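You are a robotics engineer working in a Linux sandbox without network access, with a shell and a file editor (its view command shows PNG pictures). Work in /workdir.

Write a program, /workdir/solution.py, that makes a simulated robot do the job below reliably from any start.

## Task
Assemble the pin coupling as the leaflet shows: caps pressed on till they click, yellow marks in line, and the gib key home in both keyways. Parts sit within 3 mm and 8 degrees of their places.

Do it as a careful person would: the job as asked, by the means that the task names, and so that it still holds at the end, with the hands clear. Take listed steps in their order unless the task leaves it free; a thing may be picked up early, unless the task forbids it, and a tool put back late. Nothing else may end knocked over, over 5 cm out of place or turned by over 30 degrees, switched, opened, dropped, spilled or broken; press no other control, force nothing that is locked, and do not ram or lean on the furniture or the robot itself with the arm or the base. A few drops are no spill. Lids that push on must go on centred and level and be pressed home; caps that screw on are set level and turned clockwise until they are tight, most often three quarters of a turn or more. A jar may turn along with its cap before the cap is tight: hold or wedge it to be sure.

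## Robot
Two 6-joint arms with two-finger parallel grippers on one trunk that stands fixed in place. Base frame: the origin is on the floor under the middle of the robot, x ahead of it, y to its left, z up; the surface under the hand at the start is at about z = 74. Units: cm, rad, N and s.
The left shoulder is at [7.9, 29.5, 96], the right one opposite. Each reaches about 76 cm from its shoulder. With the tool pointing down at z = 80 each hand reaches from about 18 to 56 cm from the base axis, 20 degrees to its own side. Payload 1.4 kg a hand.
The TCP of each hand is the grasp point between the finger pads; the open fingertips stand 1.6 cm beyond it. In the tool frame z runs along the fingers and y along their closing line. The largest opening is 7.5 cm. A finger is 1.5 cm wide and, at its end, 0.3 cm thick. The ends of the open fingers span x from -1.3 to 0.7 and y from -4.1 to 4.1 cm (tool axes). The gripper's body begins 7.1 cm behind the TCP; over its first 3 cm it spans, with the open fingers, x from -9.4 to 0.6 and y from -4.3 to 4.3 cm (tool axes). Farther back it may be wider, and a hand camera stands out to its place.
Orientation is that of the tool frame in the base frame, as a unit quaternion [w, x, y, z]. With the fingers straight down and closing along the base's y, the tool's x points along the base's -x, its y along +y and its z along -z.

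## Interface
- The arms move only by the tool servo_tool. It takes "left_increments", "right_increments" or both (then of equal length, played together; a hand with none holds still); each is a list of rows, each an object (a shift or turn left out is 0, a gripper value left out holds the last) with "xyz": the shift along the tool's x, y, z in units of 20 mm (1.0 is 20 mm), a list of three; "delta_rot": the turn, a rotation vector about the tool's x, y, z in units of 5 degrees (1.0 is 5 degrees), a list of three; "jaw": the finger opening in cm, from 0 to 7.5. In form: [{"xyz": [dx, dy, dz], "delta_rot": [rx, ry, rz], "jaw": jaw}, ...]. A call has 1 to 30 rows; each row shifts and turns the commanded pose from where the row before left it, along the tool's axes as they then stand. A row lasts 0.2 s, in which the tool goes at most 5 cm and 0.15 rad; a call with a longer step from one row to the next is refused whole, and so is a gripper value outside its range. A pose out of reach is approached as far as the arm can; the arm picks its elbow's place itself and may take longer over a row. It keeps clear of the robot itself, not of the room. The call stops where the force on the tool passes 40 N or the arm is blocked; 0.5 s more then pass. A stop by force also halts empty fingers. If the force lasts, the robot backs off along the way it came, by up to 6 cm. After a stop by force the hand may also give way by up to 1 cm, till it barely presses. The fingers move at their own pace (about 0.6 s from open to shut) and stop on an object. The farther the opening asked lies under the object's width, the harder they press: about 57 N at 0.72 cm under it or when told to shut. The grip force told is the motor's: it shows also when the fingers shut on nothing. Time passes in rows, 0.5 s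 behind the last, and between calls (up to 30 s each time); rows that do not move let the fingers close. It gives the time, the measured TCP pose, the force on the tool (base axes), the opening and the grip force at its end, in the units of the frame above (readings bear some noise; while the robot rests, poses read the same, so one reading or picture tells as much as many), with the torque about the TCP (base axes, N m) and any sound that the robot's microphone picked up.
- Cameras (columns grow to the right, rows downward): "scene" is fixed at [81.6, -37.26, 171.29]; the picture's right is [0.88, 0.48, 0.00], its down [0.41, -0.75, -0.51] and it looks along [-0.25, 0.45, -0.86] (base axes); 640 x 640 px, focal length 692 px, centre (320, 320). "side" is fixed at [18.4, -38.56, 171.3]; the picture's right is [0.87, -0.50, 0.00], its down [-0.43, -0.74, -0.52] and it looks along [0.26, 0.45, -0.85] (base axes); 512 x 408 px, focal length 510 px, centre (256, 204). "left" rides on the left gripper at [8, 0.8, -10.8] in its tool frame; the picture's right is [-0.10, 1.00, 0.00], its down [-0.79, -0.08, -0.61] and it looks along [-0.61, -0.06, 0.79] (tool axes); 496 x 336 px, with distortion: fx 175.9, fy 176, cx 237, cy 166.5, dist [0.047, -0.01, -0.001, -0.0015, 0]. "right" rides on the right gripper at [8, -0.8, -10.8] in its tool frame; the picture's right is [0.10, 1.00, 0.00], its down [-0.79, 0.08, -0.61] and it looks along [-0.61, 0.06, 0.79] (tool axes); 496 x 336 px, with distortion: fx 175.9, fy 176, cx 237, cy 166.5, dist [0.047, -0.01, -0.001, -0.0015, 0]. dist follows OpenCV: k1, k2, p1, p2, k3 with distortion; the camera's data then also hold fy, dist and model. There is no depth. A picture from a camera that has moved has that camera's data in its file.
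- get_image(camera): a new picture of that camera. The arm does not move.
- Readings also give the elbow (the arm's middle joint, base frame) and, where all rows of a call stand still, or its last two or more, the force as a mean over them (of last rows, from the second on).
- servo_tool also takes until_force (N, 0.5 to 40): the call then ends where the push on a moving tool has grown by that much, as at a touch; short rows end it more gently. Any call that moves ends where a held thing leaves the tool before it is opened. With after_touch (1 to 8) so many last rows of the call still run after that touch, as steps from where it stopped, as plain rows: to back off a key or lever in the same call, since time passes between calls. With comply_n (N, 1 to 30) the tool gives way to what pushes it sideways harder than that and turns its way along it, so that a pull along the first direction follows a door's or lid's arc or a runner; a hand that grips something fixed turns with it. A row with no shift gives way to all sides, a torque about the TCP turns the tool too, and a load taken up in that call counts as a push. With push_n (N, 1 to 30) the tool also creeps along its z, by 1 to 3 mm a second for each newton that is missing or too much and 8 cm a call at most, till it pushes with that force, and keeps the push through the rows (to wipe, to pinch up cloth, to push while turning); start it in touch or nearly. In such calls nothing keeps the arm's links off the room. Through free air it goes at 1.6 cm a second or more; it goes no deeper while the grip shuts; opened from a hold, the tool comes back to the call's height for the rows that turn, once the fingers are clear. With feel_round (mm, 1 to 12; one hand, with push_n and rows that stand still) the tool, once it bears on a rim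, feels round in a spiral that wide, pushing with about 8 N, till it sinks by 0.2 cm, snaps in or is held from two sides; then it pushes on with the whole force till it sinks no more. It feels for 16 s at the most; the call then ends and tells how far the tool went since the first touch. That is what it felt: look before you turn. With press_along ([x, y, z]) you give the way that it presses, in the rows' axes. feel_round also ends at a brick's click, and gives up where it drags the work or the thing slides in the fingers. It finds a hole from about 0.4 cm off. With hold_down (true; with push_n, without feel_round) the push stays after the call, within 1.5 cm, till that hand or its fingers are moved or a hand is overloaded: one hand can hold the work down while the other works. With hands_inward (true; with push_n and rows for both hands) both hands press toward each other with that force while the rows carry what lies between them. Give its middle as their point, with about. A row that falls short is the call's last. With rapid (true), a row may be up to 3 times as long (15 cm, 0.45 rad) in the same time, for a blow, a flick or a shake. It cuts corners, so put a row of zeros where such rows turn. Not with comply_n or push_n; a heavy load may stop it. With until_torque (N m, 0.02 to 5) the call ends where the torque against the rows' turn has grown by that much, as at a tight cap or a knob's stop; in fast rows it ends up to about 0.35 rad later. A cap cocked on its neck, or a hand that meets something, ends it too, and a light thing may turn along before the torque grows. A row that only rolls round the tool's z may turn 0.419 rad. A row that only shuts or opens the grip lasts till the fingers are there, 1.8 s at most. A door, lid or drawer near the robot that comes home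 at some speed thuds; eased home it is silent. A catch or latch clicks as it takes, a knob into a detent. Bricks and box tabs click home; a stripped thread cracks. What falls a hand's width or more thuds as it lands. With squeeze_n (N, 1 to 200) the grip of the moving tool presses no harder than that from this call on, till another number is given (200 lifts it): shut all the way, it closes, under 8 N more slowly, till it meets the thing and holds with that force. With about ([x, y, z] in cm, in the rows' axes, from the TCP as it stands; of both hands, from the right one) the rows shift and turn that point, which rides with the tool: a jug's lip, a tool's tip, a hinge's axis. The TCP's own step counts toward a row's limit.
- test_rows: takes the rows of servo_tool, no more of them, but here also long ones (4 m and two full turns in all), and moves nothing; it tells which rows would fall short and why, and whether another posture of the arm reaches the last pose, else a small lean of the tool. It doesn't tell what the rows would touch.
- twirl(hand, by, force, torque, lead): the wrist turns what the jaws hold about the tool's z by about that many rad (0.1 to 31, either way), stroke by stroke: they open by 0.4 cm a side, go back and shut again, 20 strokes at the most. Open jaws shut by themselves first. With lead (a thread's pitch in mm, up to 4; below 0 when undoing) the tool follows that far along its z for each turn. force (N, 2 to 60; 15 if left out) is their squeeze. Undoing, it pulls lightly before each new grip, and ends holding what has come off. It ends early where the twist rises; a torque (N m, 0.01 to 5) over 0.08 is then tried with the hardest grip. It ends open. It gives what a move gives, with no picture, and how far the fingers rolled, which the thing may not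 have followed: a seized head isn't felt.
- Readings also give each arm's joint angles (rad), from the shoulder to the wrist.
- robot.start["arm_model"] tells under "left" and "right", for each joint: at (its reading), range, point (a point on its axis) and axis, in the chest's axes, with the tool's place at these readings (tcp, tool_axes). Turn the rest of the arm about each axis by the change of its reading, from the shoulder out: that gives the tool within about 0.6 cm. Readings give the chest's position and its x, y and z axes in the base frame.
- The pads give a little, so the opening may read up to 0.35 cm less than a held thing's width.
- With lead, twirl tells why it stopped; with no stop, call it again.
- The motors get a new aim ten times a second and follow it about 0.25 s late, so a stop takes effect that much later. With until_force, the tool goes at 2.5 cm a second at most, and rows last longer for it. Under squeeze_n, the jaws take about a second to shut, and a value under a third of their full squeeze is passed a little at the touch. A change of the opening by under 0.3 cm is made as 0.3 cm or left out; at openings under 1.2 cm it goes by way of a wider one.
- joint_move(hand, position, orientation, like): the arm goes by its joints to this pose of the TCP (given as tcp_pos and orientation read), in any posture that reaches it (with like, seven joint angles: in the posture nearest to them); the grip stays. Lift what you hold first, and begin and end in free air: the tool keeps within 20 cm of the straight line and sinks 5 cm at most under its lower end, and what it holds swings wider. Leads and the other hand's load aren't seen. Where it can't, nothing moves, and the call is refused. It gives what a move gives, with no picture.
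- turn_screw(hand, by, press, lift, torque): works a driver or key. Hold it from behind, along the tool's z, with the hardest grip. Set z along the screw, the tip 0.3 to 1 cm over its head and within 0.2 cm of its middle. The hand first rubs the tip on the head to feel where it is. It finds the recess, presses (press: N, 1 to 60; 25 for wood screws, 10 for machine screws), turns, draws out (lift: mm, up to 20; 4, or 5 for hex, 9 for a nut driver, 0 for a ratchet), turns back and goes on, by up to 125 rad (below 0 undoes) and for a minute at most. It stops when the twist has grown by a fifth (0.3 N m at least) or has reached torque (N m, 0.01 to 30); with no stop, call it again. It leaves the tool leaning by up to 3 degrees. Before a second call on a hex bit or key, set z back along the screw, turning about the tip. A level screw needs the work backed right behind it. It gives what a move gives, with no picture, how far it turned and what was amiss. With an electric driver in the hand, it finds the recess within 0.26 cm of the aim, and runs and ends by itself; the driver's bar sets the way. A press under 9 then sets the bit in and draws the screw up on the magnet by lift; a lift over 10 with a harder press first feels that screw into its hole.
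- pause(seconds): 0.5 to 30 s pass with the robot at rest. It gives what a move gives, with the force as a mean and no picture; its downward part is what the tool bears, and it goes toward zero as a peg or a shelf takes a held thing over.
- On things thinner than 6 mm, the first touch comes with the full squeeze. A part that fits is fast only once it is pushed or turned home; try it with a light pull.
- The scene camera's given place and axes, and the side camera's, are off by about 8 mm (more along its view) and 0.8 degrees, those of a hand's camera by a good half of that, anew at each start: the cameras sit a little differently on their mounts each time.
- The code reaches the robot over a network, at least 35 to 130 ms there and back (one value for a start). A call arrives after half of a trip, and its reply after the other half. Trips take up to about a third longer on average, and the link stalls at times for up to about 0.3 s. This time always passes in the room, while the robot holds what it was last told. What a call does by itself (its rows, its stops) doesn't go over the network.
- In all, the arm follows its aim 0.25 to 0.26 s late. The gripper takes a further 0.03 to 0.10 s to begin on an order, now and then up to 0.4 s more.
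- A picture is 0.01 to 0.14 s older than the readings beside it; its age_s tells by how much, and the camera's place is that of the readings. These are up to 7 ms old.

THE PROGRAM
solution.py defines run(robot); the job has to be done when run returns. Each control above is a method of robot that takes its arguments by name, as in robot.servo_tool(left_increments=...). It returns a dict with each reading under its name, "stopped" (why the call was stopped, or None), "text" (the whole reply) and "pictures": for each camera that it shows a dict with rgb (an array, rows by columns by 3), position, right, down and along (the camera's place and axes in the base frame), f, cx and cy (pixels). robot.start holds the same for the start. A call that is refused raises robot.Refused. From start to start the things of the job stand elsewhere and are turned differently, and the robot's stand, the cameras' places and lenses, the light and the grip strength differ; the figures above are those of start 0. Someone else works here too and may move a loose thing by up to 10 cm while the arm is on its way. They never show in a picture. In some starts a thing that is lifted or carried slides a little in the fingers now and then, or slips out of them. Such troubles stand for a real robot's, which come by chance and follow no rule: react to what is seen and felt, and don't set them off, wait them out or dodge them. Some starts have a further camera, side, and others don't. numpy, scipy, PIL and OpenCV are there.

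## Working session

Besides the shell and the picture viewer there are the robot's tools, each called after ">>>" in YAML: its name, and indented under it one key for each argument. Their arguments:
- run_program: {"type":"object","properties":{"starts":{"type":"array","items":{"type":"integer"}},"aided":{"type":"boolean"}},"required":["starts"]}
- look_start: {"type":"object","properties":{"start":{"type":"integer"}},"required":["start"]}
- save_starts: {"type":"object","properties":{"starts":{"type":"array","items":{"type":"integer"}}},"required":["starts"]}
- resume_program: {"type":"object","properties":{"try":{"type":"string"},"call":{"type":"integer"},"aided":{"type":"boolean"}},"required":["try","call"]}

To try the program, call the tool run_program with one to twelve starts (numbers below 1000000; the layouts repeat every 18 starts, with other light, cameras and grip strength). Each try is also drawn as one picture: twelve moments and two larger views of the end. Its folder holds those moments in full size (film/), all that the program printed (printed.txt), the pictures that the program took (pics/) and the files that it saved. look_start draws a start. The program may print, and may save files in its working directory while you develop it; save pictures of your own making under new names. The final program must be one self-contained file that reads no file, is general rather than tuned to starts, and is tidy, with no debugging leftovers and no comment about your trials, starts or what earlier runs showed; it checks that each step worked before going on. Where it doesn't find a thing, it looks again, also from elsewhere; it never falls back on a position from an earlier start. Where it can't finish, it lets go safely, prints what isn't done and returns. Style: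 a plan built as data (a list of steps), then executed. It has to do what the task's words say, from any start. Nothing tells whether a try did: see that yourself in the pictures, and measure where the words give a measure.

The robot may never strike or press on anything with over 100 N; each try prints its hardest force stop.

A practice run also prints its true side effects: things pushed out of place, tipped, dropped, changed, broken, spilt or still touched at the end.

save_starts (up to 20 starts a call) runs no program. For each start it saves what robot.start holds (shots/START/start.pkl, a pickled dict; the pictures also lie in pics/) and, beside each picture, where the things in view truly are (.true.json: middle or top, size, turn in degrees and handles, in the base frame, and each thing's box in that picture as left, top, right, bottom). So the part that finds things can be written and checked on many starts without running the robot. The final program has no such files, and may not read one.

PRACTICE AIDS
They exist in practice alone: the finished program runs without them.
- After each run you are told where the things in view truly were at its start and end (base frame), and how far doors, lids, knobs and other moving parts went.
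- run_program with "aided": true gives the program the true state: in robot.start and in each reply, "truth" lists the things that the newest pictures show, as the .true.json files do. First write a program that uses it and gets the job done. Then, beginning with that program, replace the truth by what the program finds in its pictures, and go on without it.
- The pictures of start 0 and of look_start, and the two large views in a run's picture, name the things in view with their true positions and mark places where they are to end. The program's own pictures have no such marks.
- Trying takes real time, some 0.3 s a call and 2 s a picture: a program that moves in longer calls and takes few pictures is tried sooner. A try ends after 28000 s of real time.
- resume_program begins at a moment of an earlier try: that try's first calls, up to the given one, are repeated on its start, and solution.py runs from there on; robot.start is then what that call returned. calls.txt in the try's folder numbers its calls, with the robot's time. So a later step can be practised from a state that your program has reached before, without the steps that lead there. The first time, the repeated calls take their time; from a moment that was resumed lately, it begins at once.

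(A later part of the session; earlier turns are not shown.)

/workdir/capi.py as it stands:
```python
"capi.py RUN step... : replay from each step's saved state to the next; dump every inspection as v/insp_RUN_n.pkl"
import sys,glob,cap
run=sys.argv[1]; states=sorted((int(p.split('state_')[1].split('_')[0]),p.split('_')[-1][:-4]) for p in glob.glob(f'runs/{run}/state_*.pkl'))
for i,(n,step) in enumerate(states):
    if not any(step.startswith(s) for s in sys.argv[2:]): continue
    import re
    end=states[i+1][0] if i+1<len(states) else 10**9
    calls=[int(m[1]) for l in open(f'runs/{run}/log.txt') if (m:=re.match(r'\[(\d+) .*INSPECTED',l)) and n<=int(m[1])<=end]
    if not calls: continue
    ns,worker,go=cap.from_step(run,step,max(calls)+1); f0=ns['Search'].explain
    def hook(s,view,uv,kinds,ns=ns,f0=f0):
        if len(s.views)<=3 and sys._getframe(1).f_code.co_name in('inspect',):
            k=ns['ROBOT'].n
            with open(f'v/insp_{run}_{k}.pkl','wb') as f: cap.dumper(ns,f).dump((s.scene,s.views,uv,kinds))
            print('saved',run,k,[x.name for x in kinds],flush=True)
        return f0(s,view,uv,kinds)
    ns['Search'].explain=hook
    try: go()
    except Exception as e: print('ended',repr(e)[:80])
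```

```bash
cd /workdir; cat p/40_parts.py; cat t99.py; cat off.py
```

```text
# ---------------------------------------------------------------- the things of the job
# Each has z along its axis and its origin under its foot. Marks lie toward +x, keyways toward +y.

TABLE = 74.0
PLATE_TOP, FLANGE_TOP, HUB_TOP = 0.8, 5.2, 3.4
PIN_PLACES = [(3.4 * math.cos(a), 3.4 * math.sin(a)) for a in np.radians([45, 135, 225, 315])]
RACK_PITCH = (-7.2, -2.4, 2.4, 7.2)


def marked(shape, start, z):
    return shape.path((4.8, 0.3, z), (start, 0.3, z), (start, -0.3, z), (4.8, -0.3, z))


def lower_half():
    holes = [Drum(0.53, FLANGE_TOP - 1.6, 9, at) for at in PIN_PLACES] + [Drum(1.03, FLANGE_TOP - 1, 9)]
    shape = Shape(Drum(3, PLATE_TOP, FLANGE_TOP - 1)).box((-6, 6), (-6, 6), (0, PLATE_TOP))
    shape.drum(4.9, FLANGE_TOP - 1.8, FLANGE_TOP, (0, 0.03), holes=holes).mouth(1.0, FLANGE_TOP, bevel=0.06)
    for at in PIN_PLACES:
        shape.mouth(0.5, FLANGE_TOP, at, bevel=0.06)
        shape.solids.append(Drum(0.7, PLATE_TOP, PLATE_TOP + 0.5, 4.8 * np.sign(at)))
    return marked(shape, 3.52, FLANGE_TOP)


def upper_half():
    shape = Shape().drum(4.9, 0, 1.4, (0.05, 0.05), holes=[Drum(1.15, -1, 3, at) for at in PIN_PLACES])
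    shape.drum(1.9, 1.4, HUB_TOP, (0, 0.05), holes=[Drum(1.02, 1, 4), block((-0.33, 0.33), (0, 1.36), (1, 4))])
    for at in PIN_PLACES:
        shape.mouth(1.15, 1.4, at).mouth(1.15, 0, at, up=-1)
    shape.mouth(1.02, HUB_TOP, notch=0.36)
    shape.path((0.34, 1.02, HUB_TOP), (0.34, 1.36, HUB_TOP), (-0.34, 1.36, HUB_TOP), (-0.34, 1.02, HUB_TOP))
    return marked(shape, 3.0, 1.4)


def shaft():
    shape = Shape().drum(1.0, 0, 6.2, (0.08, 0.08), holes=[block((-0.33, 0.33), (0.68, 2), (-1, 7))], notch=0.33)
    return with_keyway(shape)


def with_keyway(shape):
    return shape.path((0.33, 0.94, 0), (0.33, 0.94, 6.2), (0.33, 0.68, 6.2),
                      (-0.33, 0.68, 6.2), (-0.33, 0.94, 6.2), (-0.33, 0.94, 0))


def gib_key():
    shape = Shape(block((-0.3, 0.3), (-0.3, 0.3), (0, 2.6)), block((-0.3, 0.3), (-0.3, 1.1), (2.5, 3.9)),
                  contrast=0.85, inner=0.25)
    profile = [(-0.3, 0), (0.3, 0), (0.3, 2.5), (1.1, 2.5), (1.1, 3.9), (-0.3, 3.9), (-0.3, 0)]
    for x in (-0.3, 0.3):
        shape.path(*[(x, y, z) for y, z in profile])
    for y, z in profile[1:]:
        shape.path((-0.3, y, z), (0.3, y, z))
    return shape


def pin():
    shape = Shape(contrast=0.78).drum(0.5, 0, 1.35, (0.12, 0)).drum(0.8, 1.35, 1.8, (0.03, 0.04))
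    return shape.drum(0.5, 1.8, 3.8, (0, 0.04)).drum(0.3, 3.8, 4.5, (0, 0.04))


def centring_piece():
    return Shape().drum(1.0, 0, 0.6, (0.1, 0)).drum(1.6, 0.6, 1.6, (0.05, 0.05)).drum(1.0, 1.6, 2.2, (0, 0.1))


def ring(height, bore, bevel, fuzz):
    shape = Shape(fuzz=fuzz).drum(1.1, 0, height, (bevel, bevel), holes=[Drum(bore, -1, 3)])
    return shape.mouth(bore, height).mouth(bore, 0, up=-1)


def cap():
    return Shape().drum(0.79, 0, 1.1, (0.05, 0.1)).mouth(0.33, 0, up=-1)


def rack(length, width, height, holes=(), pegs=()):
    shape = Shape().box((-length / 2, length / 2), (-width / 2, width / 2), (0, height))
    for x, r in holes:
        shape.mouth(r, height, (x, 0), bevel=0)
    shape.solids += [Drum(0.78, height, 2.0, (x, 0)) for x in pegs]
    return shape


def leaflet():
    panel = [(0, -21.2, 0), (0, 21.2, 0), (15.5, 21.2, 26.1), (15.5, -21.2, 26.1)]
    return Shape(Hull(panel + [(19.3, -21.2, 0), (19.3, 21.2, 0)])).path(*panel, panel[0])


@dataclass(eq=False)
class Hold:
    """A way to have a part between the pads."""
    width: float
    pinch: tuple             # the point between the pads
    rise: float              # how high that is over the fingertips
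    headings: tuple = (0,)   # of the fingers, in degrees, when the part stands
    cost: float = 0.0
    endwise: bool = False    # the pads are on its two ends


@dataclass(eq=False)
class Kind:
    name: str
    shape: Shape
    colour: str
    count: int = 1
    rests: tuple = (0,)      # the tilts, in degrees, at which it can rest on a table
    rolls: tuple = (0,)      # and the turns about its own axis with which it can lie
    keyed: bool = False      # its turn about its own axis matters
    two_way: bool = False    # either end may be up
    squat: bool = False      # let go of at a slant, it comes to stand
    mark: tuple = None       # where its yellow mark is
    ends: tuple = ()         # z and the way that it faces for ends that differ by a dark hole alone, and which has it
    sockets: tuple = ()      # x, z, depth, and by how many degrees each thing that can stand there leans
    holds: tuple = ()
    squeeze: float = 200
    give: float = 0.37       # by how much the fingers may shut under its width
    mass: float = 0.0
    wobble: float = 0.3      # by how many degrees it can lean in its seat
    also: tuple = ()         # other colours that show on it

    @property
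    def shows(self):
        return {self.colour, *self.also, *["dull"] * (self.colour in ("grey", "dark"))}


BASE = Kind("lower half", lower_half(), "grey", keyed=True, mark=(4.2, 0, FLANGE_TOP), also=("dark",))
LEAFLET = Kind("leaflet", leaflet(), "grey", keyed=True, also=("dark", "red", "tan", "yellow"))
PIN_RACK = Kind("pin rack", rack(19.0, 4.6, 2.0, [(x, 0.54) for x in RACK_PITCH]), "tan", keyed=True,
                sockets=tuple((x, 0.6, 1.4, {"pin": 0, "gib key": 18}) for x in RACK_PITCH))
WASHER_RACK = Kind("washer rack", rack(18.8, 4.4, 1.17, pegs=RACK_PITCH), "tan", keyed=True,
                   sockets=tuple((x, 2.0, 0.5, {"washer": 0}) for x in RACK_PITCH))
KEY_RACK = Kind("key rack", rack(19.0, 5.0, 2.0, [(-6.4, 1.04), (0, 1.04), (6.4, 0.46)]), "tan", keyed=True,
                sockets=((6.4, 0.6, 1.4, {"gib key": 0}),))
CENTRING = Kind("centring piece", centring_piece(), "tan", rests=(0, 43, 90), two_way=True,
                holds=(Hold(3.2, (0, 0, 1.33), 0.38), Hold(2.0, (0, 0, 1.98), 0.25, cost=3.0)))
PIN = Kind("pin", pin(), "grey", 4, rests=(0, 98.5), wobble=1.2,
           holds=(Hold(1.0, (0, 0, 2.8), 0.65), Hold(1.0, (0, 0, 3.35), 0.5, cost=1.5),
                  Hold(1.0, (0, 0, 0.6), 0.5, (), cost=3.0), Hold(4.5, (0, 0, 2.25), 0.5, (), cost=5.0, endwise=True)))
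WASHER = Kind("washer", ring(0.4, 0.53, 0.04, 0.15), "yellow", 4, two_way=True, also=("tan",),
              holds=(Hold(2.2, (0, 0, 0.2), 0.45), Hold(2.2, (0, 0, 0.3), 0.16, cost=2.0)))
BUFFER = Kind("buffer", ring(1.6, 0.51, 0.14, 0.5), "dark", 4, rests=(0, 90), two_way=True, squat=True,
              holds=(Hold(2.2, (0, 0, 0.9), 0.55), Hold(1.6, (0, 0, 0.8), 0.7, (), cost=3.0, endwise=True)), squeeze=40, give=0.7)
CAP = Kind("cap", cap(), "red", 4, rests=(0, 90, 180), squat=True, ends=((0, -1, True), (1.1, 1, False)),
           holds=(Hold(1.6, (0, 0, 0.65), 0.42), Hold(1.1, (0, 0, 0.55), 0.6, (), cost=3.0, endwise=True)), squeeze=35)
UPPER = Kind("upper half", upper_half(), "grey", keyed=True, mark=(3.9, 0, 1.4), mass=0.6, also=("dark", "tan", "yellow"),
             holds=(Hold(3.8, (0, 0, 2.4), 0.65, tuple(range(0, 360, 15))),))
SHAFT = Kind("shaft", shaft(), "grey", rests=(0, 90), keyed=True, two_way=True, mass=0.15,
             holds=(Hold(2.0, (0, 0, 4.6), 0.7, tuple(a for a in range(0, 360, 15) if 20 < a % 180 < 160)),
                    Hold(2.0, (0, 0, 3.1), 0.7, (), cost=2.0), Hold(6.2, (0, 0, 3.1), 0.7, (), cost=4.0, endwise=True)))
KEY = Kind("gib key", gib_key(), "dull", rests=(90,), rolls=(0, 90, 180), keyed=True, also=("dark", "grey"),
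           holds=(Hold(0.6, (0, 0.95, 3.3), 0.5, (90, 270)), Hold(0.6, (0, 0.4, 3.3), 0.55, (90, 270)),
                  Hold(1.4, (0, 0.4, 3.2), 0.4, (), cost=0.5), Hold(0.6, (0, 0, 1.2), 0.4, (), cost=3.0),
                  Hold(3.9, (0, 0, 1.95), 0.4, (), cost=4.0, endwise=True)))
KEYWAY, PLAIN_SHAFT = with_keyway(Shape(*SHAFT.shape.solids)), Shape().drum(1.0, 0, 6.2, (0.08, 0.08))
RACKS = (PIN_RACK, WASHER_RACK, KEY_RACK)
FIXTURES = (BASE, *RACKS)
PARTS = (UPPER, SHAFT, CENTRING, PIN, BUFFER, CAP, WASHER, KEY)


# ---------------------------------------------------------------- the gripper, in the tool frame

PAD_NEAR, PAD_FAR, PAD_END, PAD_FLARE = 0.65, -0.45, 1.6, 0.92
FINGER = ((PAD_END, -0.03, 0.28), (-1.11, 0.1, 0.77), (-4.9, 0.28, 2.35), (-7.1, 0.28, 2.35))  # z, inner y, outer y
HAND_BODY = (block((-9.4, 0.6), (-4.3, 4.3), (-10.8, -6.6)), block((-8.2, -0.6), (-3.8, 3.8), (-21, -10.8)))
HAND_CAMERA = (block((-1, 8), (-1.4, 1.4), (-12.6, -11.2)),
               Hull([(x, y, z) for y in (-2.4, 2.4) for x, z in ((8.4, -10.2), (10, -12), (8.4, -13.4), (6.8, -11.6))]))


def pad_far_edge(z):
    return PAD_FAR - PAD_FLARE * (PAD_END - z)


def finger_solids(sign, width):
    def section(z, inner, outer):
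        return [(x, sign * (width / 2 + y), z) for x in (PAD_NEAR, pad_far_edge(z)) for y in (inner, outer)]
    return [Hull(section(*a) + section(*b)) for a, b in zip(FINGER, FINGER[1:])]


@lru_cache(maxsize=200)
def gripper(width):
    """Fingers and body at an opening, with the finger edges that the hand's own camera sees."""
    shape = Shape(*finger_solids(1, width), *finger_solids(-1, width), *HAND_BODY, slack=0.05)
    for sign in (1, -1):
        shape.path(*[(PAD_NEAR, sign * (width / 2 + y), z) for z, y in [(PAD_END, 0.05)] + [(f[0], f[2]) for f in FINGER[:3]]])
        shape.path(*[(pad_far_edge(z), sign * (width / 2 + y), z) for z, y, _ in FINGER[:2]])
    return shape


@lru_cache(maxsize=1)
def hand_skin():
    """Points on the shut hand: each with the side that it moves to on opening and the room that it needs."""
    rows = []
    for sign in (1, -1):
        for solid, step in zip(finger_solids(sign, 0), (0.3, 0.6, 0.9)):
            p = skin_of(solid, step)
            rows.append(np.c_[p, np.full(len(p), sign), 0.12 + 0.06 * (PAD_END - p[:, 2])])
    for solid, step in zip(HAND_BODY + HAND_CAMERA, (1.0, 2.0, 0.8, 0.8)):
        p = skin_of(solid, step)
        rows.append(np.c_[p, np.zeros(len(p)), np.full(len(p), 0.7)])
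    return np.vstack(rows)
"collect inspections (3 pictures + scene + truth) from runs into v/insps.pkl"
from off import *
import re,glob
out=[]
for d in sorted(glob.glob('runs/015_*')+glob.glob('runs/014_*')):
    L=open(d+'/log.txt').read().split('\n'); ev=[]
    for i,l in enumerate(L):
        m=re.match(r'\[(\d+) \d+s\]\s+INSPECTED (.*)',l); f=re.search(r'forget ([a-z ]+) \[',L[i-1])
        if m and f: ev.append((int(m[1]),f[1],m[2]))
    if not ev: continue
    SN=snaps(d)
    for n,kind,res in ev:
        ss=[s for s in SN if n-8<=s['n']<=n and s['camera'] in SIDES][-3:]
        m=re.search(r'array\(\[([^]]*)\]\)',res)
        old=[t for t in ss[-1]['things'] if t['kind']==kind]
        f=re.search(r'forget [a-z ]+ \[([^]]*)\]',[l for l in L if l.startswith(f'[{n} ') and 'forget' in l][0]); p=np.array(f[1].split(),float)
        me=min(old,key=lambda t:norm(t['T'][:3,3]-p))
        out.append(dict(run=d[5:],n=n,kind=kind,res=res,snaps=ss,me=me))
pickle.dump(out,open('v/insps.pkl','wb')); print(len(out),{k:sum(o['kind']==k for o in out) for k in KINDS})
import sys,pickle,json,time
sys.path.insert(0,'/workdir')
from build import source
from tools import sheet
exec(compile(source(),'solution.py','exec'))
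open('/workdir/v/solution.py','w').write(source())
np.set_printoptions(precision=2,suppress=True,linewidth=200)
def draw(view,placed,S=2,box=None,flip=False,blockers=None,colour=(0,255,0)):
    im=(255*(view.rgb/255.)**0.7).astype(np.uint8)
    x0,y0,x1,y1=box or (0,0,*view.size)
    x0,y0=max(int(x0),0),max(int(y0),0)
    im=np.ascontiguousarray(im[y0:int(y1),x0:int(x1)])
    if S>20: S=S/max(im.shape[:2])
    im=cv2.resize(im,None,fx=S,fy=S,interpolation=cv2.INTER_CUBIC)
    for sh,T in placed:
        if not(sh.rims or sh.lines): continue
        l=view.outline(sh,T,view.before(sh,T,[x for x in (blockers or placed) if x[0] is not sh or not np.allclose(x[1],T)]),max(1.0,5/S))
        for u in l.uv: cv2.circle(im,tuple((((u-[x0,y0]+0.5)*S-0.5)*16).astype(int).tolist()),10,colour,-1,cv2.LINE_AA,4)
    return im[::-1,::-1] if flip else im
def around(view,p,r):
    u=view.pixels(np.array(p,float)); k=view.scale(np.array(p,float))*r
    return (u[0]-k,u[1]-k,u[0]+k,u[1]+k)
class R: pass
NAMES={'drive pin':PIN,'brass pin washer':WASHER,'rubber buffer':BUFFER,'keywayed shaft':SHAFT,'gib key':KEY,'centring piece':CENTRING,'upper coupling half':UPPER}
def truth_of(i):
    out=[]
    for c in ('scene','side','left','right'):
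        try: T=json.load(open(f'/workdir/shots/{i}/pics/000_{c}.true.json'))['things']
        except FileNotFoundError: continue
        for t in T:
            if not any(o['name']==t['name'] and o['centre']==t['centre'] for o in out): out.append(t)
    return out
def report(S,truth):
    txt=[];worst=0
    pairs=[(min(S.all(NAMES.get(t['name'],CAP)),key=lambda x:norm(x.middle-t['centre'])).middle,t['centre']) for t in truth if S.all(NAMES.get(t['name'],CAP))]
    pairs=np.array([p for p in pairs if norm(p[0]-p[1])<3]); M=np.eye(4)
    if len(pairs)>2:
        for _ in range(3):
            a,b=pairs[:,0,:2],pairs[:,1,:2]; w=1/(0.1+norm(carry(M,pairs[:,0])[:,:2]-b,axis=1)**2); ca,cb=w@a/w.sum(),w@b/w.sum()
            an=math.atan2(w@((a-ca)[:,0]*(b-cb)[:,1]-(a-ca)[:,1]*(b-cb)[:,0]),w@((a-ca)*(b-cb)).sum(1))
            M=pose(np.r_[cb,0])@pose(R=turn(an*Z))@pose(-np.r_[ca,0])
    truth=[{**t,'centre':carry(inv(M),t['centre']).round(2),'yaw':t['yaw']-deg(azimuth(M[:3,0]))} for t in truth]
    for t in truth:
        k=NAMES.get(t['name'],CAP); c=[x for x in S.all(k)]
        if not c: txt.append(f"no {k.name}"); continue
        x=min(c,key=lambda x:norm(x.middle-t['centre'])); d=norm(x.middle-t['centre']); tilt=deg(angle_between(x.T[:3,2],Z))
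        if d>1.2: txt.append(f"miss {k.name} {t['centre']} tilt {t['tilt']}"); continue
        worst=max(worst,d)
        if abs(tilt-t['tilt'])>8 and not(k.two_way and abs(180-tilt-t['tilt'])<8): txt.append(f"tilt {k.name} {tilt:.0f} vs {t['tilt']}")
        if k in(UPPER,KEY) or (k is SHAFT and x.turn_known):
            e=deg(wrap(azimuth(x.T[:3,1])-rad(t['yaw'])))
            if abs(e)>4: txt.append(f"yaw {k.name} {e:.0f}")
    lack={k.name:k.count-len(S.all(k)) for k in FIXTURES+PARTS+(LEAFLET,) if len(S.all(k))!=k.count}
    return f"worst {worst:.2f} lack {lack} {txt} low {[(t.kind.name,round(float(t.merit),2)) for t in S.things if t.merit<1.3]}"
def load(path):
    out=[]
    with open(path+'/rec.pkl','rb') as f:
        while True:
            try: name,kw,r=pickle.load(f)
            except (EOFError,pickle.UnpicklingError): return out
            out.append((name,kw,r))
def unpack(r):
    r=dict(r)
    if r.get('pictures'): r['pictures']={c:{**p,'rgb':cv2.imdecode(p['rgb'],cv2.IMREAD_COLOR)} for c,p in r['pictures'].items()}
    return r
class Fake:
    "kinematic stand-in: rows are followed exactly; pictures are the start's"
    class Refused(Exception): pass
    def __init__(s,start):
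        s.start=start; s.r={k:v for k,v in start.items() if k!='pictures'}; s.T={}
        for n in SIDES:
            w,x,y,z=start[n+'_orientation']; s.T[n]=pose(start[n+'_tcp_pos'],Rotation.from_quat([x,y,z,w]).as_matrix())
    def get_image(s,camera): return {'pictures':{camera:s.start['pictures'][camera]}}
    def servo_tool(s,**kw):
        for n in SIDES:
            for row in kw.get(n+'_increments',[]):
                d=np.r_[np.array(row.get('xyz',[0,0,0]))*2,np.radians(np.array(row.get('delta_rot',[0,0,0]))*5)]
                assert norm(d[:3])<5 and norm(d[3:])<.15,d
                s.T[n]=s.T[n]@twist(d); s.r['clock']+=.2
                if 'jaw' in row: s.r[n+'_grip_width']=row['jaw']
            x,y,z,w=Rotation.from_matrix(s.T[n][:3,:3]).as_quat(); s.r[n+'_orientation']=[w,x,y,z]; s.r[n+'_tcp_pos']=s.T[n][:3,3].tolist()
        s.r['clock']+=.5
        return dict(s.r)
KINDS={k.name:k for k in FIXTURES+PARTS+(LEAFLET,)}
def snaps(path):
    import os
    if os.path.exists(path+'/snap.pkl'): return pickle.load(open(path+'/snap.pkl','rb'))
    rec,out=load(path),[]
    with open(path+'/meta.pkl','rb') as f:
        while True:
            try: s=pickle.load(f)
            except (EOFError,pickle.UnpicklingError): return out
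            r=rec[s['n']][2]; out.append({**s,'picture':r['pictures'][s['camera']],'truth':r.get('truth')})
def view_of(s):
    f=R(); f.T=s['T']; v=View({**s['picture'],'rgb':cv2.imdecode(s['picture']['rgb'],cv2.IMREAD_COLOR)},f); v.table_colour=s['colour']
    v.placed=[(KINDS[t['kind']].shape,t['T']) for t in s['things']]
    v.hands=[(gripper(round(h['width'],2)),h['T']) for h in s['hands'].values()]
    return v
def crop(s,p=None,r=3,S=320,outline=True):
    v=view_of(s)
    if p is None: p=[carry(t['T'],KINDS[t['kind']].shape.middle) for t in s['things'] if t['wanted']][-1]
    return draw(v,v.placed+v.hands if outline else [],S,around(v,p,r),flip=s['camera'] in SIDES)
def load_pk(path):
    sh={f"{k.name}{i}":x for k in FIXTURES+PARTS+(LEAFLET,) for i,x in enumerate((k,*k.holds))}
    p=pickle.Unpickler(open(path,'rb')); p.persistent_load=lambda k: None if k=='robot' else sh[k] if k in sh else globals()[k]
    return p.load()
_load_pk=load_pk
def load_pk(path):
    out=_load_pk(path); S=out[0] if isinstance(out,tuple) else out
    for m in getattr(getattr(S,'scene',S),'hands',{}).values():
        if len(m.errors)==16: m.correct=lambda e:None; m.errors=np.r_[0,0,0,m.errors]; m.shares=m.shares_at(m.q)
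    S=getattr(S,'scene',S)
    if isinstance(S,Scene) and not hasattr(S,'edge'): S.edge=cv2.convexHull(np.float32(S.bare[:,:2])) if len(S.bare) else np.float32([(15, -70), (90, -70), (90, 70), (15, 70)])
    if isinstance(out,tuple) and isinstance(out[1],list):
        for v in out[1]: v.__dict__.pop('colours',None)
    return out
def true_at(run,n,prefix,S=None):
    "true entries of a name, last seen up to call n"
    out={}
    for name,kw,r in load('runs/'+run)[:n+1]:
        for t in (r.get('truth') or []) if isinstance(r,dict) else []:
            if t['name'].startswith(prefix): out=t
    return out
```

```bash
cd /workdir; for p in $(pgrep -f capi.py); do pp=$(ps -o ppid= -p $p); ps -o pid,ppid,cmd -p $pp | tail -1 | cut -c1-150; done; ls /tmp/bash_jobs.$UID/ | wc -l; for j in /tmp/bash_jobs.$UID/*; do [ -f $j/rc ] || echo $j $(cat $j/pid); done | tail; sed -i '1i import sys; sys.exit()' capi.py; pkill -f "capi.py 015"; sleep 8; pgrep -fa capi.py | head -3
```

```text
 7711     1 bash /dev/fd/3
 7893  7711 timeout 280 python3 capi.py 015_start94 cap buffer pin
 7713     1 bash /dev/fd/3
 7899  7713 timeout 280 python3 capi.py 015_start103 cap buffer pin
1
/tmp/bash_jobs.1000/dae1434fb025 7971
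```

```bash
cd /workdir; cat p/84_lookout.py; cat dev/snap.py
```

```text
# ---------------------------------------------------------------- looking round

SURVEY = ((0, 0), (10, 18), (8, 40), (-8, 40), (-10, 20), (-24, 18))     # from the lower half, to each hand's own side
WIDE = ((50, 27), (42, 30), (60, 25), (35, 34), (70, 24))     # a camera's dip in degrees and its distance
CLOSE = ((50, 16), (40, 18), (60, 17), (45, 21), (72, 18), (60, 23), (32, 24))
CAMERA_DIP = rad(52.4)     # of a hand's camera with the fingers straight down
SURE_RATE = 0.55
LEAST_EXPOSURE = 0.4     # of a part in a picture that is to tell whether it is there


def way_of(bearing, dip):
    return np.array([math.cos(bearing) * math.cos(dip), math.sin(bearing) * math.cos(dip), -math.sin(dip)])


def looking_at(hand, point, bearing, dip, distance, over, aside):
    """The tool's pose whose camera sees a point along a bearing and dip, that far off the line to the fingers."""
    R = attitude(bearing + aside, CAMERA_DIP + over - dip)
    return pose(point - distance * way_of(bearing, dip) - R @ hand.camera.local[:3, 3], R)


def viewpoint(room, hand, point, bearing, ways):
    """A free pose from which a hand's camera sees a point along a bearing, or None."""
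    for aside, (dip, distance) in product(np.radians([0, 30, -30]), ways):
        T = looking_at(hand, point, bearing, rad(dip), distance, rad(20), aside)
        if hand.leeway_at(angles_of(hand.side, T)) > 0.08 and room.hand_gap(T, 7.5) > 2:
            return T
    return None


class Lookout:
    """Takes the cameras to where they see what is needed."""

    def __init__(self, scene, motion):
        self.scene, self.motion = scene, motion
        self.fixed = [name for name in scene.cameras if name not in scene.hands]

    def first_look(self):
        pictures = self.scene.robot.start["pictures"]
        views = [self.scene.picture(name, pictures[name]) for name in self.fixed + list(self.scene.hands) if name in pictures]
        Search(self.scene, views).find([BASE, UPPER], 2, 9)

    def go(self, hand, T):
        """Takes an empty hand to a viewpoint. Returns whether it got there."""
        if T is None or hand.held:
            return False
        try:
            self.motion.travel(hand, T, jaw=7.5)
        except Trouble:
            return False
        return True

    @contextmanager
    def album(self):
        """A list for pictures that are kept for a while."""
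        kept = []
        try:
            yield kept
        finally:
            for view in kept:
                self.scene.belief.drop(view.frame)

    def search(self, stops, swing=0.0):
        """Looks at some points, each with a hand, and brings the scene up to date."""
        scene = self.scene
        with self.album() as kept:
            kept += [scene.look(name, keep=True) for name in scene.hands if scene.lost]
            scene.lost.clear()
            for hand, point in stops:
                if self.go(hand, viewpoint(Room(scene), hand, point, azimuth(point - root_of(hand.side)) + swing, WIDE)):
                    kept.append(scene.look(hand.name, *scene.near(point, 15), keep=True))
            self.motion.park_both()
            Search(scene, [scene.look(name, *scene.things) for name in self.fixed] + kept).find_all()

    def survey(self, swing=0.0):
        x, y = self.scene.all(BASE)[0].T[:2, 3] if self.scene.all(BASE) else (50, 0)
        self.search([(hand, np.array([x + dx, y + dy * hand.side, TABLE + 2]))
                     for hand in self.scene.hands.values() for dx, dy in SURVEY], swing)

    def seek_lost(self):
        if self.scene.lost:
            self.search(list(product(self.scene.hands.values(), self.scene.lost)))

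    def confirm(self, hand, thing, doubt=0.0):
        """Looks at a part that a hand has come to, and at what stands round it; all may be off by some doubt."""
        scene = self.scene
        near = [other for other in scene.near(thing.middle, 9) if other.state == "loose"]
        for other in near + scene.racks_under(thing):
            if not other.parent:
                other.loosen(level_spread(other.T, doubt, (20 if other.kind is KEY else 4) * doubt, 0, 0.1 * doubt))
        view = scene.look(hand.name, thing, *near)
        rate = view.seen[thing].rate if thing in view.seen else 0.0
        shows = thing.kind.shape.exposure(thing.T, view.eye, scene.placed(thing)) > LEAST_EXPOSURE
        if shows and (not rate or (rate < SURE_RATE and Search(scene, [view], thing).worth()[0] < GOOD_MERIT)):
            scene.lose(thing)
            raise Trouble(f"the {thing.kind.name} isn't where it was")
        return view

    def circle(self, thing, point, *bearings):
        """Brings a camera close to a point of a part again and again, along bearings as new as can be. Yields its hand."""
        room, others, taken, places = Room(self.scene), self.scene.placed(thing), list(bearings), []
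        for bearing in np.radians(np.arange(0, 360, 30)):
            ways = sorted(CLOSE, key=lambda way: -round(4 * thing.kind.shape.exposure(thing.T, point - way[1] * way_of(bearing, rad(way[0])), others)))
            poses = [(hand, viewpoint(room, hand, point, bearing, ways)) for hand in self.scene.hands.values()]
            places += [(hand, bearing, T, thing.kind.shape.exposure(thing.T, (T @ hand.camera.local)[:3, 3], others))
                       for hand, T in poses if T is not None]

        def worth(place):
            hand, bearing, T, exposure = place
            return exposure * (0.2 + min([1.8] + [abs(wrap(bearing - other)) for other in taken])) - 0.01 * norm((T - hand.T)[:3, 3])

        while places:
            places.sort(key=worth)
            hand, bearing, T, _ = places.pop()
            if self.go(hand, T):
                taken.append(bearing)
                yield hand

    def inspect(self, thing):
        """Looks closely at a part from three sides and finds anew what it is and how it rests, if it is there."""
        scene, point, found = self.scene, thing.middle, thing
        with self.album() as kept:
            kept += [scene.look(hand.name, keep=True) for hand in islice(self.circle(thing, point), 3)]
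            if kept:
                scene.forget(thing)
                kinds = [kind for kind in scene.lacks(PARTS) if kind.colour in thing.kind.shows]
                found = Search(scene, kept).explain(kept[0], kept[0].pixels(point), kinds)
        if found:
            found.checked = True
        else:
            scene.empty.append(point)
        scene.weed()

    def check(self, kind):
        """Inspects the parts of a kind of which it isn't sure how they rest, the likeliest first."""
        while True:
            things = [thing for thing in self.scene.all(kind) if thing.state == "loose" and not thing.checked]
            if not things:
                return
            self.inspect(max(things, key=lambda thing: thing.merit))

    def find_keyway(self, shaft):
        """Looks at a standing shaft from several sides until its keyway shows clearly."""
        scores = np.zeros(len(TURNS))
        for hand in islice(self.circle(shaft, carry(shaft.T, (0, 0, 5.5))), 5):
            view = self.confirm(hand, shaft, 0.5)
            scores += keyway_scores(view, shaft, self.scene.blockers(view, SHAFT.shape, shaft.T, shaft))
            if scores.max() > scores[abs(wrap(TURNS - TURNS[scores.argmax()])) > rad(25)].max() + 6:
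                break
        off = wrap(TURNS[scores.argmax()] - azimuth(shaft.T[:3, 0]))
        if not shaft.turn_known or abs(off) > rad(12):
            shaft.rebase(spun(off))
            shaft.loosen(spread_of(0, 0, 0, 0, 0, 5))
        shaft.turn_known = True

    def watch(self, hand, tool, then):
        """Brings the other hand's camera to where it sees the held part from another side, with the tool at a pose."""
        other, room, part = self.motion.other(hand), Room(self.scene), hand.held
        P, balls = tool @ part.local, balls_at(hand, hand.T, tool, then)
        point = carry(P, part.kind.shape.middle)
        ray = unit(point - (tool @ hand.camera.local)[:3, 3])
        blockers = [(hand.shape, tool), (arm_shape(hand.side, angles_of(hand.side, tool)), pose())] + self.scene.placed(part)

        def worth(eye):
            return part.kind.shape.exposure(P, eye, blockers) * (1.05 - (unit(point - eye) @ ray) ** 2)

        ways = [(worth(point - 22 * way_of(bearing, dip)), bearing, dip)
                for bearing in np.radians(np.arange(0, 360, 15)) for dip in np.radians([20, 32, 45, 60])]
        options = sorted([(score / distance, bearing, dip, distance) for score, bearing, dip in ways
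                          for distance in (17, 20, 24, 29, 35)], reverse=True)
        eye, (right, down, along) = other.camera.T[:3, 3], carry(inv(other.camera.T), point)
        blockers.append((other.shape, other.T))
        present = (abs(right) < along and -0.7 * along < down < 0.2 * along) * worth(eye) / norm(point - eye)
        for score, bearing, dip, distance in options:
            if 0.7 * score <= present:
                return
            for over, aside in np.radians([(12, 35), (12, -35), (24, 0), (24, 25), (24, -25), (0, 42), (0, -42)]):
                T = looking_at(other, point, bearing, dip, distance, over, aside)
                if (other.leeway_at(angles_of(other.side, T)) > 0.08 and balls_gap(balls_at(other, T), balls) > ARM_GAP + 1
                        and fingertips(T) > SAFE_HEIGHT - 1 and room.hand_gap(T, other.width) > TRAVEL_GAP):
                    way = find_way(room, other, hand, T, other.width)
                    if way:
                        self.motion.play(other, way)
                        return
                    break
if "OFFLINE" not in globals():
    _look, _snaps = Scene.look, open("meta.pkl", "wb")
    def _hook(S, camera, *wanted, **k):
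        before = {id(t): t.T.copy() for t in S.things}
        v = _look(S, camera, *wanted, **k)
        pickle.dump(dict(n=DEV["robot"].n, camera=camera, T=v.frame.T.copy(), colour=v.table_colour,
            things=[dict(kind=t.kind.name, T=t.T.copy(), before=before.get(id(t)), state=t.state, wanted=t in wanted, id=id(t), merit=t.merit, doubt=t.doubt(v.frame) if t in wanted or not t.kind.holds else None,
                         fit=(v.shown(v.seen[t]), v.seen[t].rate, v.seen[t].surprise) if t in v.seen else None) for t in S.things],
            hands={n: dict(T=h.T.copy(), q=h.q.copy(), true_q=h.true_q.copy(), width=h.width, play=h.play.copy(), errors=h.errors.copy(), held=h.held and id(h.held), force=h.force) for n, h in S.hands.items()}), _snaps)
        _snaps.flush()
        return v
    Scene.look = _hook
```

```bash
cd /workdir; cat p/50_view.py
```

```text
# ---------------------------------------------------------------- pictures

EDGE_NOISE = 0.35   # pixels
ONE = 4000          # in a packed image


def packed(image):
    """An image in fixed point, to save memory."""
    return np.rint(np.clip(image, -8, 8) * np.float32(ONE)).astype(np.int16)


def blueness(colours):
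    return colours[..., 2] / colours[..., 0]


@dataclass
class Outline:
    points: np.ndarray    # in the shape's frame
    uv: np.ndarray
    normals: np.ndarray
    weights: np.ndarray
    share: float          # how much of it is in view

    def thinned(self, most):
        some = np.linspace(0, len(self.uv) - 1, min(most, len(self.uv))).astype(int)
        return Outline(self.points[some], self.uv[some], self.normals[some], self.weights[some], self.share)


@dataclass
class Fit:
    T: np.ndarray
    seen: np.ndarray      # the pose in the camera's frame that suits the picture best; it may be off along the line of sight
    H: np.ndarray         # what the picture tells of a twist from the expected pose: H twist = g
    g: np.ndarray
    rate: float           # how well the edges agree
    surprise: float       # the squared distance from the expected pose, in deviations
    loose: bool           # whether it had to be sought over more than a few pixels


class View:
    """One picture and the frame of its camera."""

    def __init__(self, picture, frame):
        self.rgb, self.frame = picture["rgb"], frame
        self.size = np.array(self.rgb.shape[1::-1])
        self.f = np.array([picture["f"], picture.get("fy", picture["f"])])
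        self.c = np.array([picture["cx"], picture["cy"]]) - 0.5
        self.dist = np.array(picture.get("dist", np.zeros(5)), float)
        self.table_colour, self.fields, self.robot, self.seen = None, {}, [], {}

    @property
    def eye(self):
        return self.frame.T[:3, 3]

    def robot_shapes(self):
        return [(shape, self.frame.T @ at) for shape, at in self.robot]

    def depth(self, points):
        return (points - self.eye) @ self.frame.T[:3, 2]

    def pixels(self, points):
        """Where points of the base frame show; those behind or far beside the camera go outside the picture."""
        q = (points - self.eye) @ self.frame.T[:3, :3]
        depth = np.maximum(np.maximum(q[..., 2], 1e-6), np.hypot(q[..., 0], q[..., 1]) / 2.2)
        x, y = q[..., 0] / depth, q[..., 1] / depth
        r2 = x * x + y * y
        k1, k2, p1, p2, k3 = self.dist
        g = 1 + r2 * (k1 + r2 * (k2 + r2 * k3))
        return np.stack([x * g + 2 * p1 * x * y + p2 * (r2 + 2 * x * x),
                         y * g + 2 * p2 * x * y + p1 * (r2 + 2 * y * y)], -1) * self.f + self.c

    def on_plane(self, uv, z):
        K = np.array([[self.f[0], 0, self.c[0]], [0, self.f[1], self.c[1]], [0, 0, 1]])
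        flat = cv2.undistortPoints(np.array(uv, float).reshape(-1, 1, 2), K, self.dist).reshape(-1, 2)
        rays = np.c_[flat, np.ones(len(flat))] @ self.frame.T[:3, :3].T
        return self.eye + rays * ((z - self.eye[2]) / np.minimum(rays[:, 2], -1e-3))[:, None]

    def scale(self, point):
        """Pixels to a centimetre at that point."""
        return self.f[0] / max(self.depth(point), 0.7 * norm(point - self.eye), 1.0)

    def shows(self, uv, margin=2):
        u, v = uv[..., 0], uv[..., 1]
        return (u >= margin) & (v >= margin) & (u < self.size[0] - margin - 1) & (v < self.size[1] - margin - 1)

    @staticmethod
    def read(image, uv, how=cv2.INTER_LINEAR, border=cv2.BORDER_REPLICATE):
        """The values of a packed image between its pixels."""
        grid = np.asarray(uv, np.float32).reshape(-1, uv.shape[-2], 2)
        return cv2.remap(image, grid, None, how, borderMode=border).reshape(*uv.shape[:-1], *image.shape[2:]) / np.float32(ONE)

    def paint(self, placed, grow=0):
        """The mask of some shapes at their poses, grown by some pixels."""
        mask = np.zeros(self.rgb.shape[:2], np.uint8)
        for shape, T in placed:
            for solid in shape.solids:
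                corners = carry(T, solid.corners)
                if (self.depth(corners) > 0.3).sum() > 2:
                    uv = np.round(self.pixels(corners[self.depth(corners) > 0.3]) * 8).astype(np.int32)
                    cv2.fillConvexPoly(mask, cv2.convexHull(uv), 1, shift=3)
        return cv2.dilate(mask, cv2.getStructuringElement(cv2.MORPH_ELLIPSE, (2 * grow + 1,) * 2)) > 0

    def balance(self, covered, colours):
        """Takes the table's colour as the measure of all others. It is added to those that the camera's earlier
        pictures gave, and their middle one is taken if it is unlike them."""
        uv = np.mgrid[4:self.size[0]:8, 4:self.size[1]:8].reshape(2, -1).T
        p = self.on_plane(uv, TABLE)
        uv = uv[(abs(p[:, 0] - 52) < 22) & (abs(p[:, 1]) < 52) & ~covered[uv[:, 1], uv[:, 0]]]
        if len(uv) > 40:
            samples = cv2.blur(self.rgb.astype(np.float32), (5, 5))[uv[:, 1], uv[:, 0]] + 1
            samples = samples[samples[:, 0] >= 0.4 * np.percentile(samples[:, 0], 70)]
            colours.append(np.median(samples[blueness(samples) > 0.93 * np.percentile(blueness(samples), 85)], axis=0))
        colours = colours or [self.rgb.mean((0, 1))]
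        usual, last = sorted(colours, key=blueness)[len(colours) // 2], colours[-1]
        self.table_colour = last if 0.93 < blueness(last) / blueness(usual) < 1.1 and last[0] > 0.4 * usual[0] else usual

    def balanced(self):
        """The picture in shares of the table's colour."""
        return self.rgb / self.table_colour.astype(np.float32)

    @cached_property
    def tones(self):
        """Brightness and two hue channels, in which shadows on the table hardly show."""
        r, g, b = np.moveaxis(self.balanced(), -1, 0)
        return packed(np.dstack([(r + g + b) / 3, 0.8 * (2 * r - g - b), 0.8 * (g - b)]))

    @cached_property
    def colours(self):
        """For each colour's name, how surely each pixel has it; "any" is all that is not the table.
        "warmth" tells how much less blue than the table it is."""
        r, g, b = np.moveaxis(np.log(cv2.GaussianBlur(self.balanced(), (0, 0), 0.8) + 0.073), -1, 0)
        shade, hue = 0.07 - (r + g + b) / 3, (g - b) / np.maximum(r - b, 0.3)
        glare = (self.rgb[..., 0] > 250) * ramp(self.rgb[..., 0].astype(np.float32) - self.rgb[..., 2], 20, 40)
        vivid = np.maximum(ramp(r - b, 0.42, 0.62), glare)
        red = vivid * ramp(r - g - 0.6 * (r - b), 0.0, 0.12)
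        other = np.maximum(ramp(2 * r - g - b, 0.09, 0.19), ramp(shade, 0.9, 1.2))
        fringe = np.minimum(*(cv2.dilate(image, np.ones((7, 7))) for image in (vivid, 1 - other)))     # where the two blur together
        plain, thin = (1 - vivid) * (1 - fringe), ramp(cv2.morphologyEx(shade, cv2.MORPH_TOPHAT, np.ones((13, 13))), 0.12, 0.24)
        maps = {"warmth": 2 * r - g - b, "any": other, "red": red, "tan": vivid - red, "yellow": vivid * ramp(hue, 0.61, 0.645),
                "dull": plain * np.maximum(other, thin), "grey": plain * other * ramp(shade, 1.2, 0.9),
                "dark": (1 - vivid) * other * ramp(shade, 0.55, 0.85)}
        return {name: packed(image) for name, image in maps.items()}

    def field(self, blur):
        """Edge strength (0 to 1) times the cosine and sine of twice the edge normal's angle."""
        if blur not in self.fields:
            if blur:
                self.fields[blur] = packed(cv2.GaussianBlur(self.field(0) / np.float32(ONE), (0, 0), blur) * math.sqrt(1 + 0.5 * blur ** 2))
            else:
                soft = cv2.GaussianBlur(self.tones / np.float32(ONE), (0, 0), 0.7)
                gx, gy = (cv2.Sobel(soft, -1, i, 1 - i) / (8 * soft[..., :1] + 2.2) for i in (1, 0))
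                a, b = (gx * gx - gy * gy).sum(2), 2 * (gx * gy).sum(2)
                power = (gx * gx + gy * gy).sum(2)
                self.fields[0] = packed(np.dstack([a, b]) / (power + 0.017 ** 2 + 3 * np.median(power))[..., None])
        return self.fields[blur]

    def sees(self, points, blockers):
        seen = self.shows(self.pixels(points))
        for shape, T in blockers if seen.any() else ():
            back = inv(T)
            seen[seen] = ~shape.hides(carry(back, points[seen]), carry(back, self.eye), shape.slack)
        return seen

    def before(self, shape, T, placed):
        """Those of the placed shapes that may stand in the way of a shape at T."""
        middle = carry(T, shape.middle)
        return [(other, where) for other, where in placed if other.may_hide(where, self.eye, middle, shape.radius + 0.5)]

    def shown(self, fit):
        return self.frame.T @ fit.seen

    def outline(self, shape, T, blockers, spacing=1.5, shown=None):
        """The edges in view of a shape at T, in the pixels that they have at the pose shown."""
        step = max(spacing / self.scale(T[:3, 3]), 0.06)
        points, tangents, weights = shape.edges(carry(inv(T), self.eye), step)
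        seen = self.sees(carry(T, points), blockers)
        uv, ahead = self.pixels(carry(T if shown is None else shown, [points[seen], points[seen] + 0.01 * tangents[seen]]))
        return Outline(points[seen], uv, unit(ahead - uv)[:, ::-1] * (-1, 1), weights[seen], seen.sum() / max(len(seen), 1))

    def support(self, line, uv=None, blur=0):
        """How well the picture's edges follow an outline at each of its points: about 1 at best, 0 by chance."""
        field = self.read(self.field(blur), line.uv if uv is None else uv, border=cv2.BORDER_CONSTANT)
        x, y = line.normals.T.astype(np.float32)
        return field[..., 0] * (x * x - y * y) + field[..., 1] * (2 * x * y)

    def agreement(self, line, uv=None, blur=0):
        return self.support(line, uv, blur) @ line.weights / max(line.weights.sum(), 1.0)

    def nearest_edges(self, line, reach):
        """The distance along each normal to the likeliest edge, and that edge's contrast."""
        s = np.arange(-reach - 1, reach + 1.01, 0.25)
        across = line.uv[:, None] + s[None, :, None] * line.normals[:, None]
        beside = (line.normals[:, ::-1] * (1, -1))[:, None]
        profile = self.read(self.tones, np.stack([across + k * beside for k in (-0.8, 0, 0.8)]), cv2.INTER_CUBIC).mean(0)
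        g, s = norm(profile[:, 4:] - profile[:, :-4], axis=2), s[2:-2]
        peak = (g[:, 1:-1] >= g[:, :-2]) & (g[:, 1:-1] >= g[:, 2:])
        merit = peak * g[:, 1:-1] ** 0.4 * np.exp(-0.5 * (s[1:-1] / reach) ** 2)
        i, k = merit.argmax(1) + 1, np.arange(len(g))
        a, b, c = g[k, i - 1], g[k, i], g[k, i + 1]
        return s[i] + np.clip(0.125 * (a - c) / np.minimum(a - 2 * b + c, -1e-8), -0.25, 0.25), b * (merit.max(1) > 0)

    def flow(self, T, points):
        """How the pixels of points in the frame T move with a twist of that frame: points by 2 by 6."""
        uv = self.pixels(carry(T, points + 0.01 * np.eye(4, 3)[:, None]))
        shift = np.moveaxis(uv[:3] - uv[3], 0, -1) / 0.01
        return np.concatenate([shift, np.cross(points[:, None], shift)], -1)

    def pull(self, T, line, reach):
        """The normal equations, in a twist of T, that draw an outline onto the picture's edges."""
        off, contrast = self.nearest_edges(line, reach)
        J = np.einsum("nk,nkj->nj", line.normals, self.flow(T, line.points))
        w = line.weights * np.minimum(contrast / 0.09, 1) ** 2 / (1 + (off / (0.4 * reach)) ** 2)
        w *= 2 / math.sqrt(len(w)) / EDGE_NOISE ** 2
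        return J.T @ (J * w[:, None]), J.T @ (w * off)

    def sweep(self, T, line, spread):
        """The best place for an outline among those that spread allows, and its agreement there."""
        line, centre = line.thinned(70), line.points.mean(0)
        flow = self.flow(T, np.vstack([centre, line.points]))
        doubt = flow[0] @ spread @ flow[0].T + 0.2 * np.eye(2)
        reach = math.sqrt(np.linalg.eigvalsh(doubt)[1])
        blur = 1.0 if reach < 4 else 2.0
        offsets = disc(min(round(3.5 * reach), 40), blur)
        far = (offsets @ np.linalg.inv(doubt) * offsets).sum(1)
        twists, far = offsets[far < 12.5] @ np.linalg.solve(doubt, flow[0] @ spread), far[far < 12.5]
        moves = twists.astype(np.float32) @ flow[1:].reshape(-1, 6).T.astype(np.float32)
        scores = self.agreement(line, line.uv.astype(np.float32) + moves.reshape(len(far), -1, 2), blur) - 0.01 * far
        return T @ twist(twists[scores.argmax()]), scores.max()

    def fit(self, shape, T, spread, blockers):
        """Fits a shape that is expected at T, with spread as the covariance in its frame."""
        line = self.outline(shape, T, blockers, 2.5)
        if len(line.uv) < 8:
            return None
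        ray = line.points.mean(0) - carry(inv(T), self.eye)
        ray = np.r_[ray, 0, 0, 0] * shape.fuzz / max(norm(line.uv.std(0)), 1.0)
        blind = np.outer(ray, ray)
        expected, spread = spread, spread + blind + spread_of(*[0.01] * 3, *[0.1] * 3)
        now, prior = self.sweep(T, line, spread)[0], np.linalg.inv(spread)
        flow = self.flow(T, line.points)
        loose = np.einsum("nki,ij,nkj->n", flow, spread, flow).max() > 2.5 ** 2
        best = twist_of(inv(T) @ now)
        for reach in (4, 3, 2.5, 1.8, 1.2, 1.2, 0) if loose else (2, 1.4, 1.2, 0):
            now, truly = T @ twist(best), T @ twist(expected @ prior @ best)
            line = self.outline(shape, truly, blockers, shown=now)
            if len(line.uv) < 8:
                return None
            if reach:
                H, g = self.pull(now, line, reach)
                g = g + H @ best
                best = np.linalg.solve(H + prior, g)
        soften = np.linalg.inv(np.eye(6) + H @ blind)
        return Fit(truly, inv(self.frame.T) @ now, soften @ H, soften @ g,
                   self.agreement(line) / shape.contrast, best @ prior @ best, loose)
```

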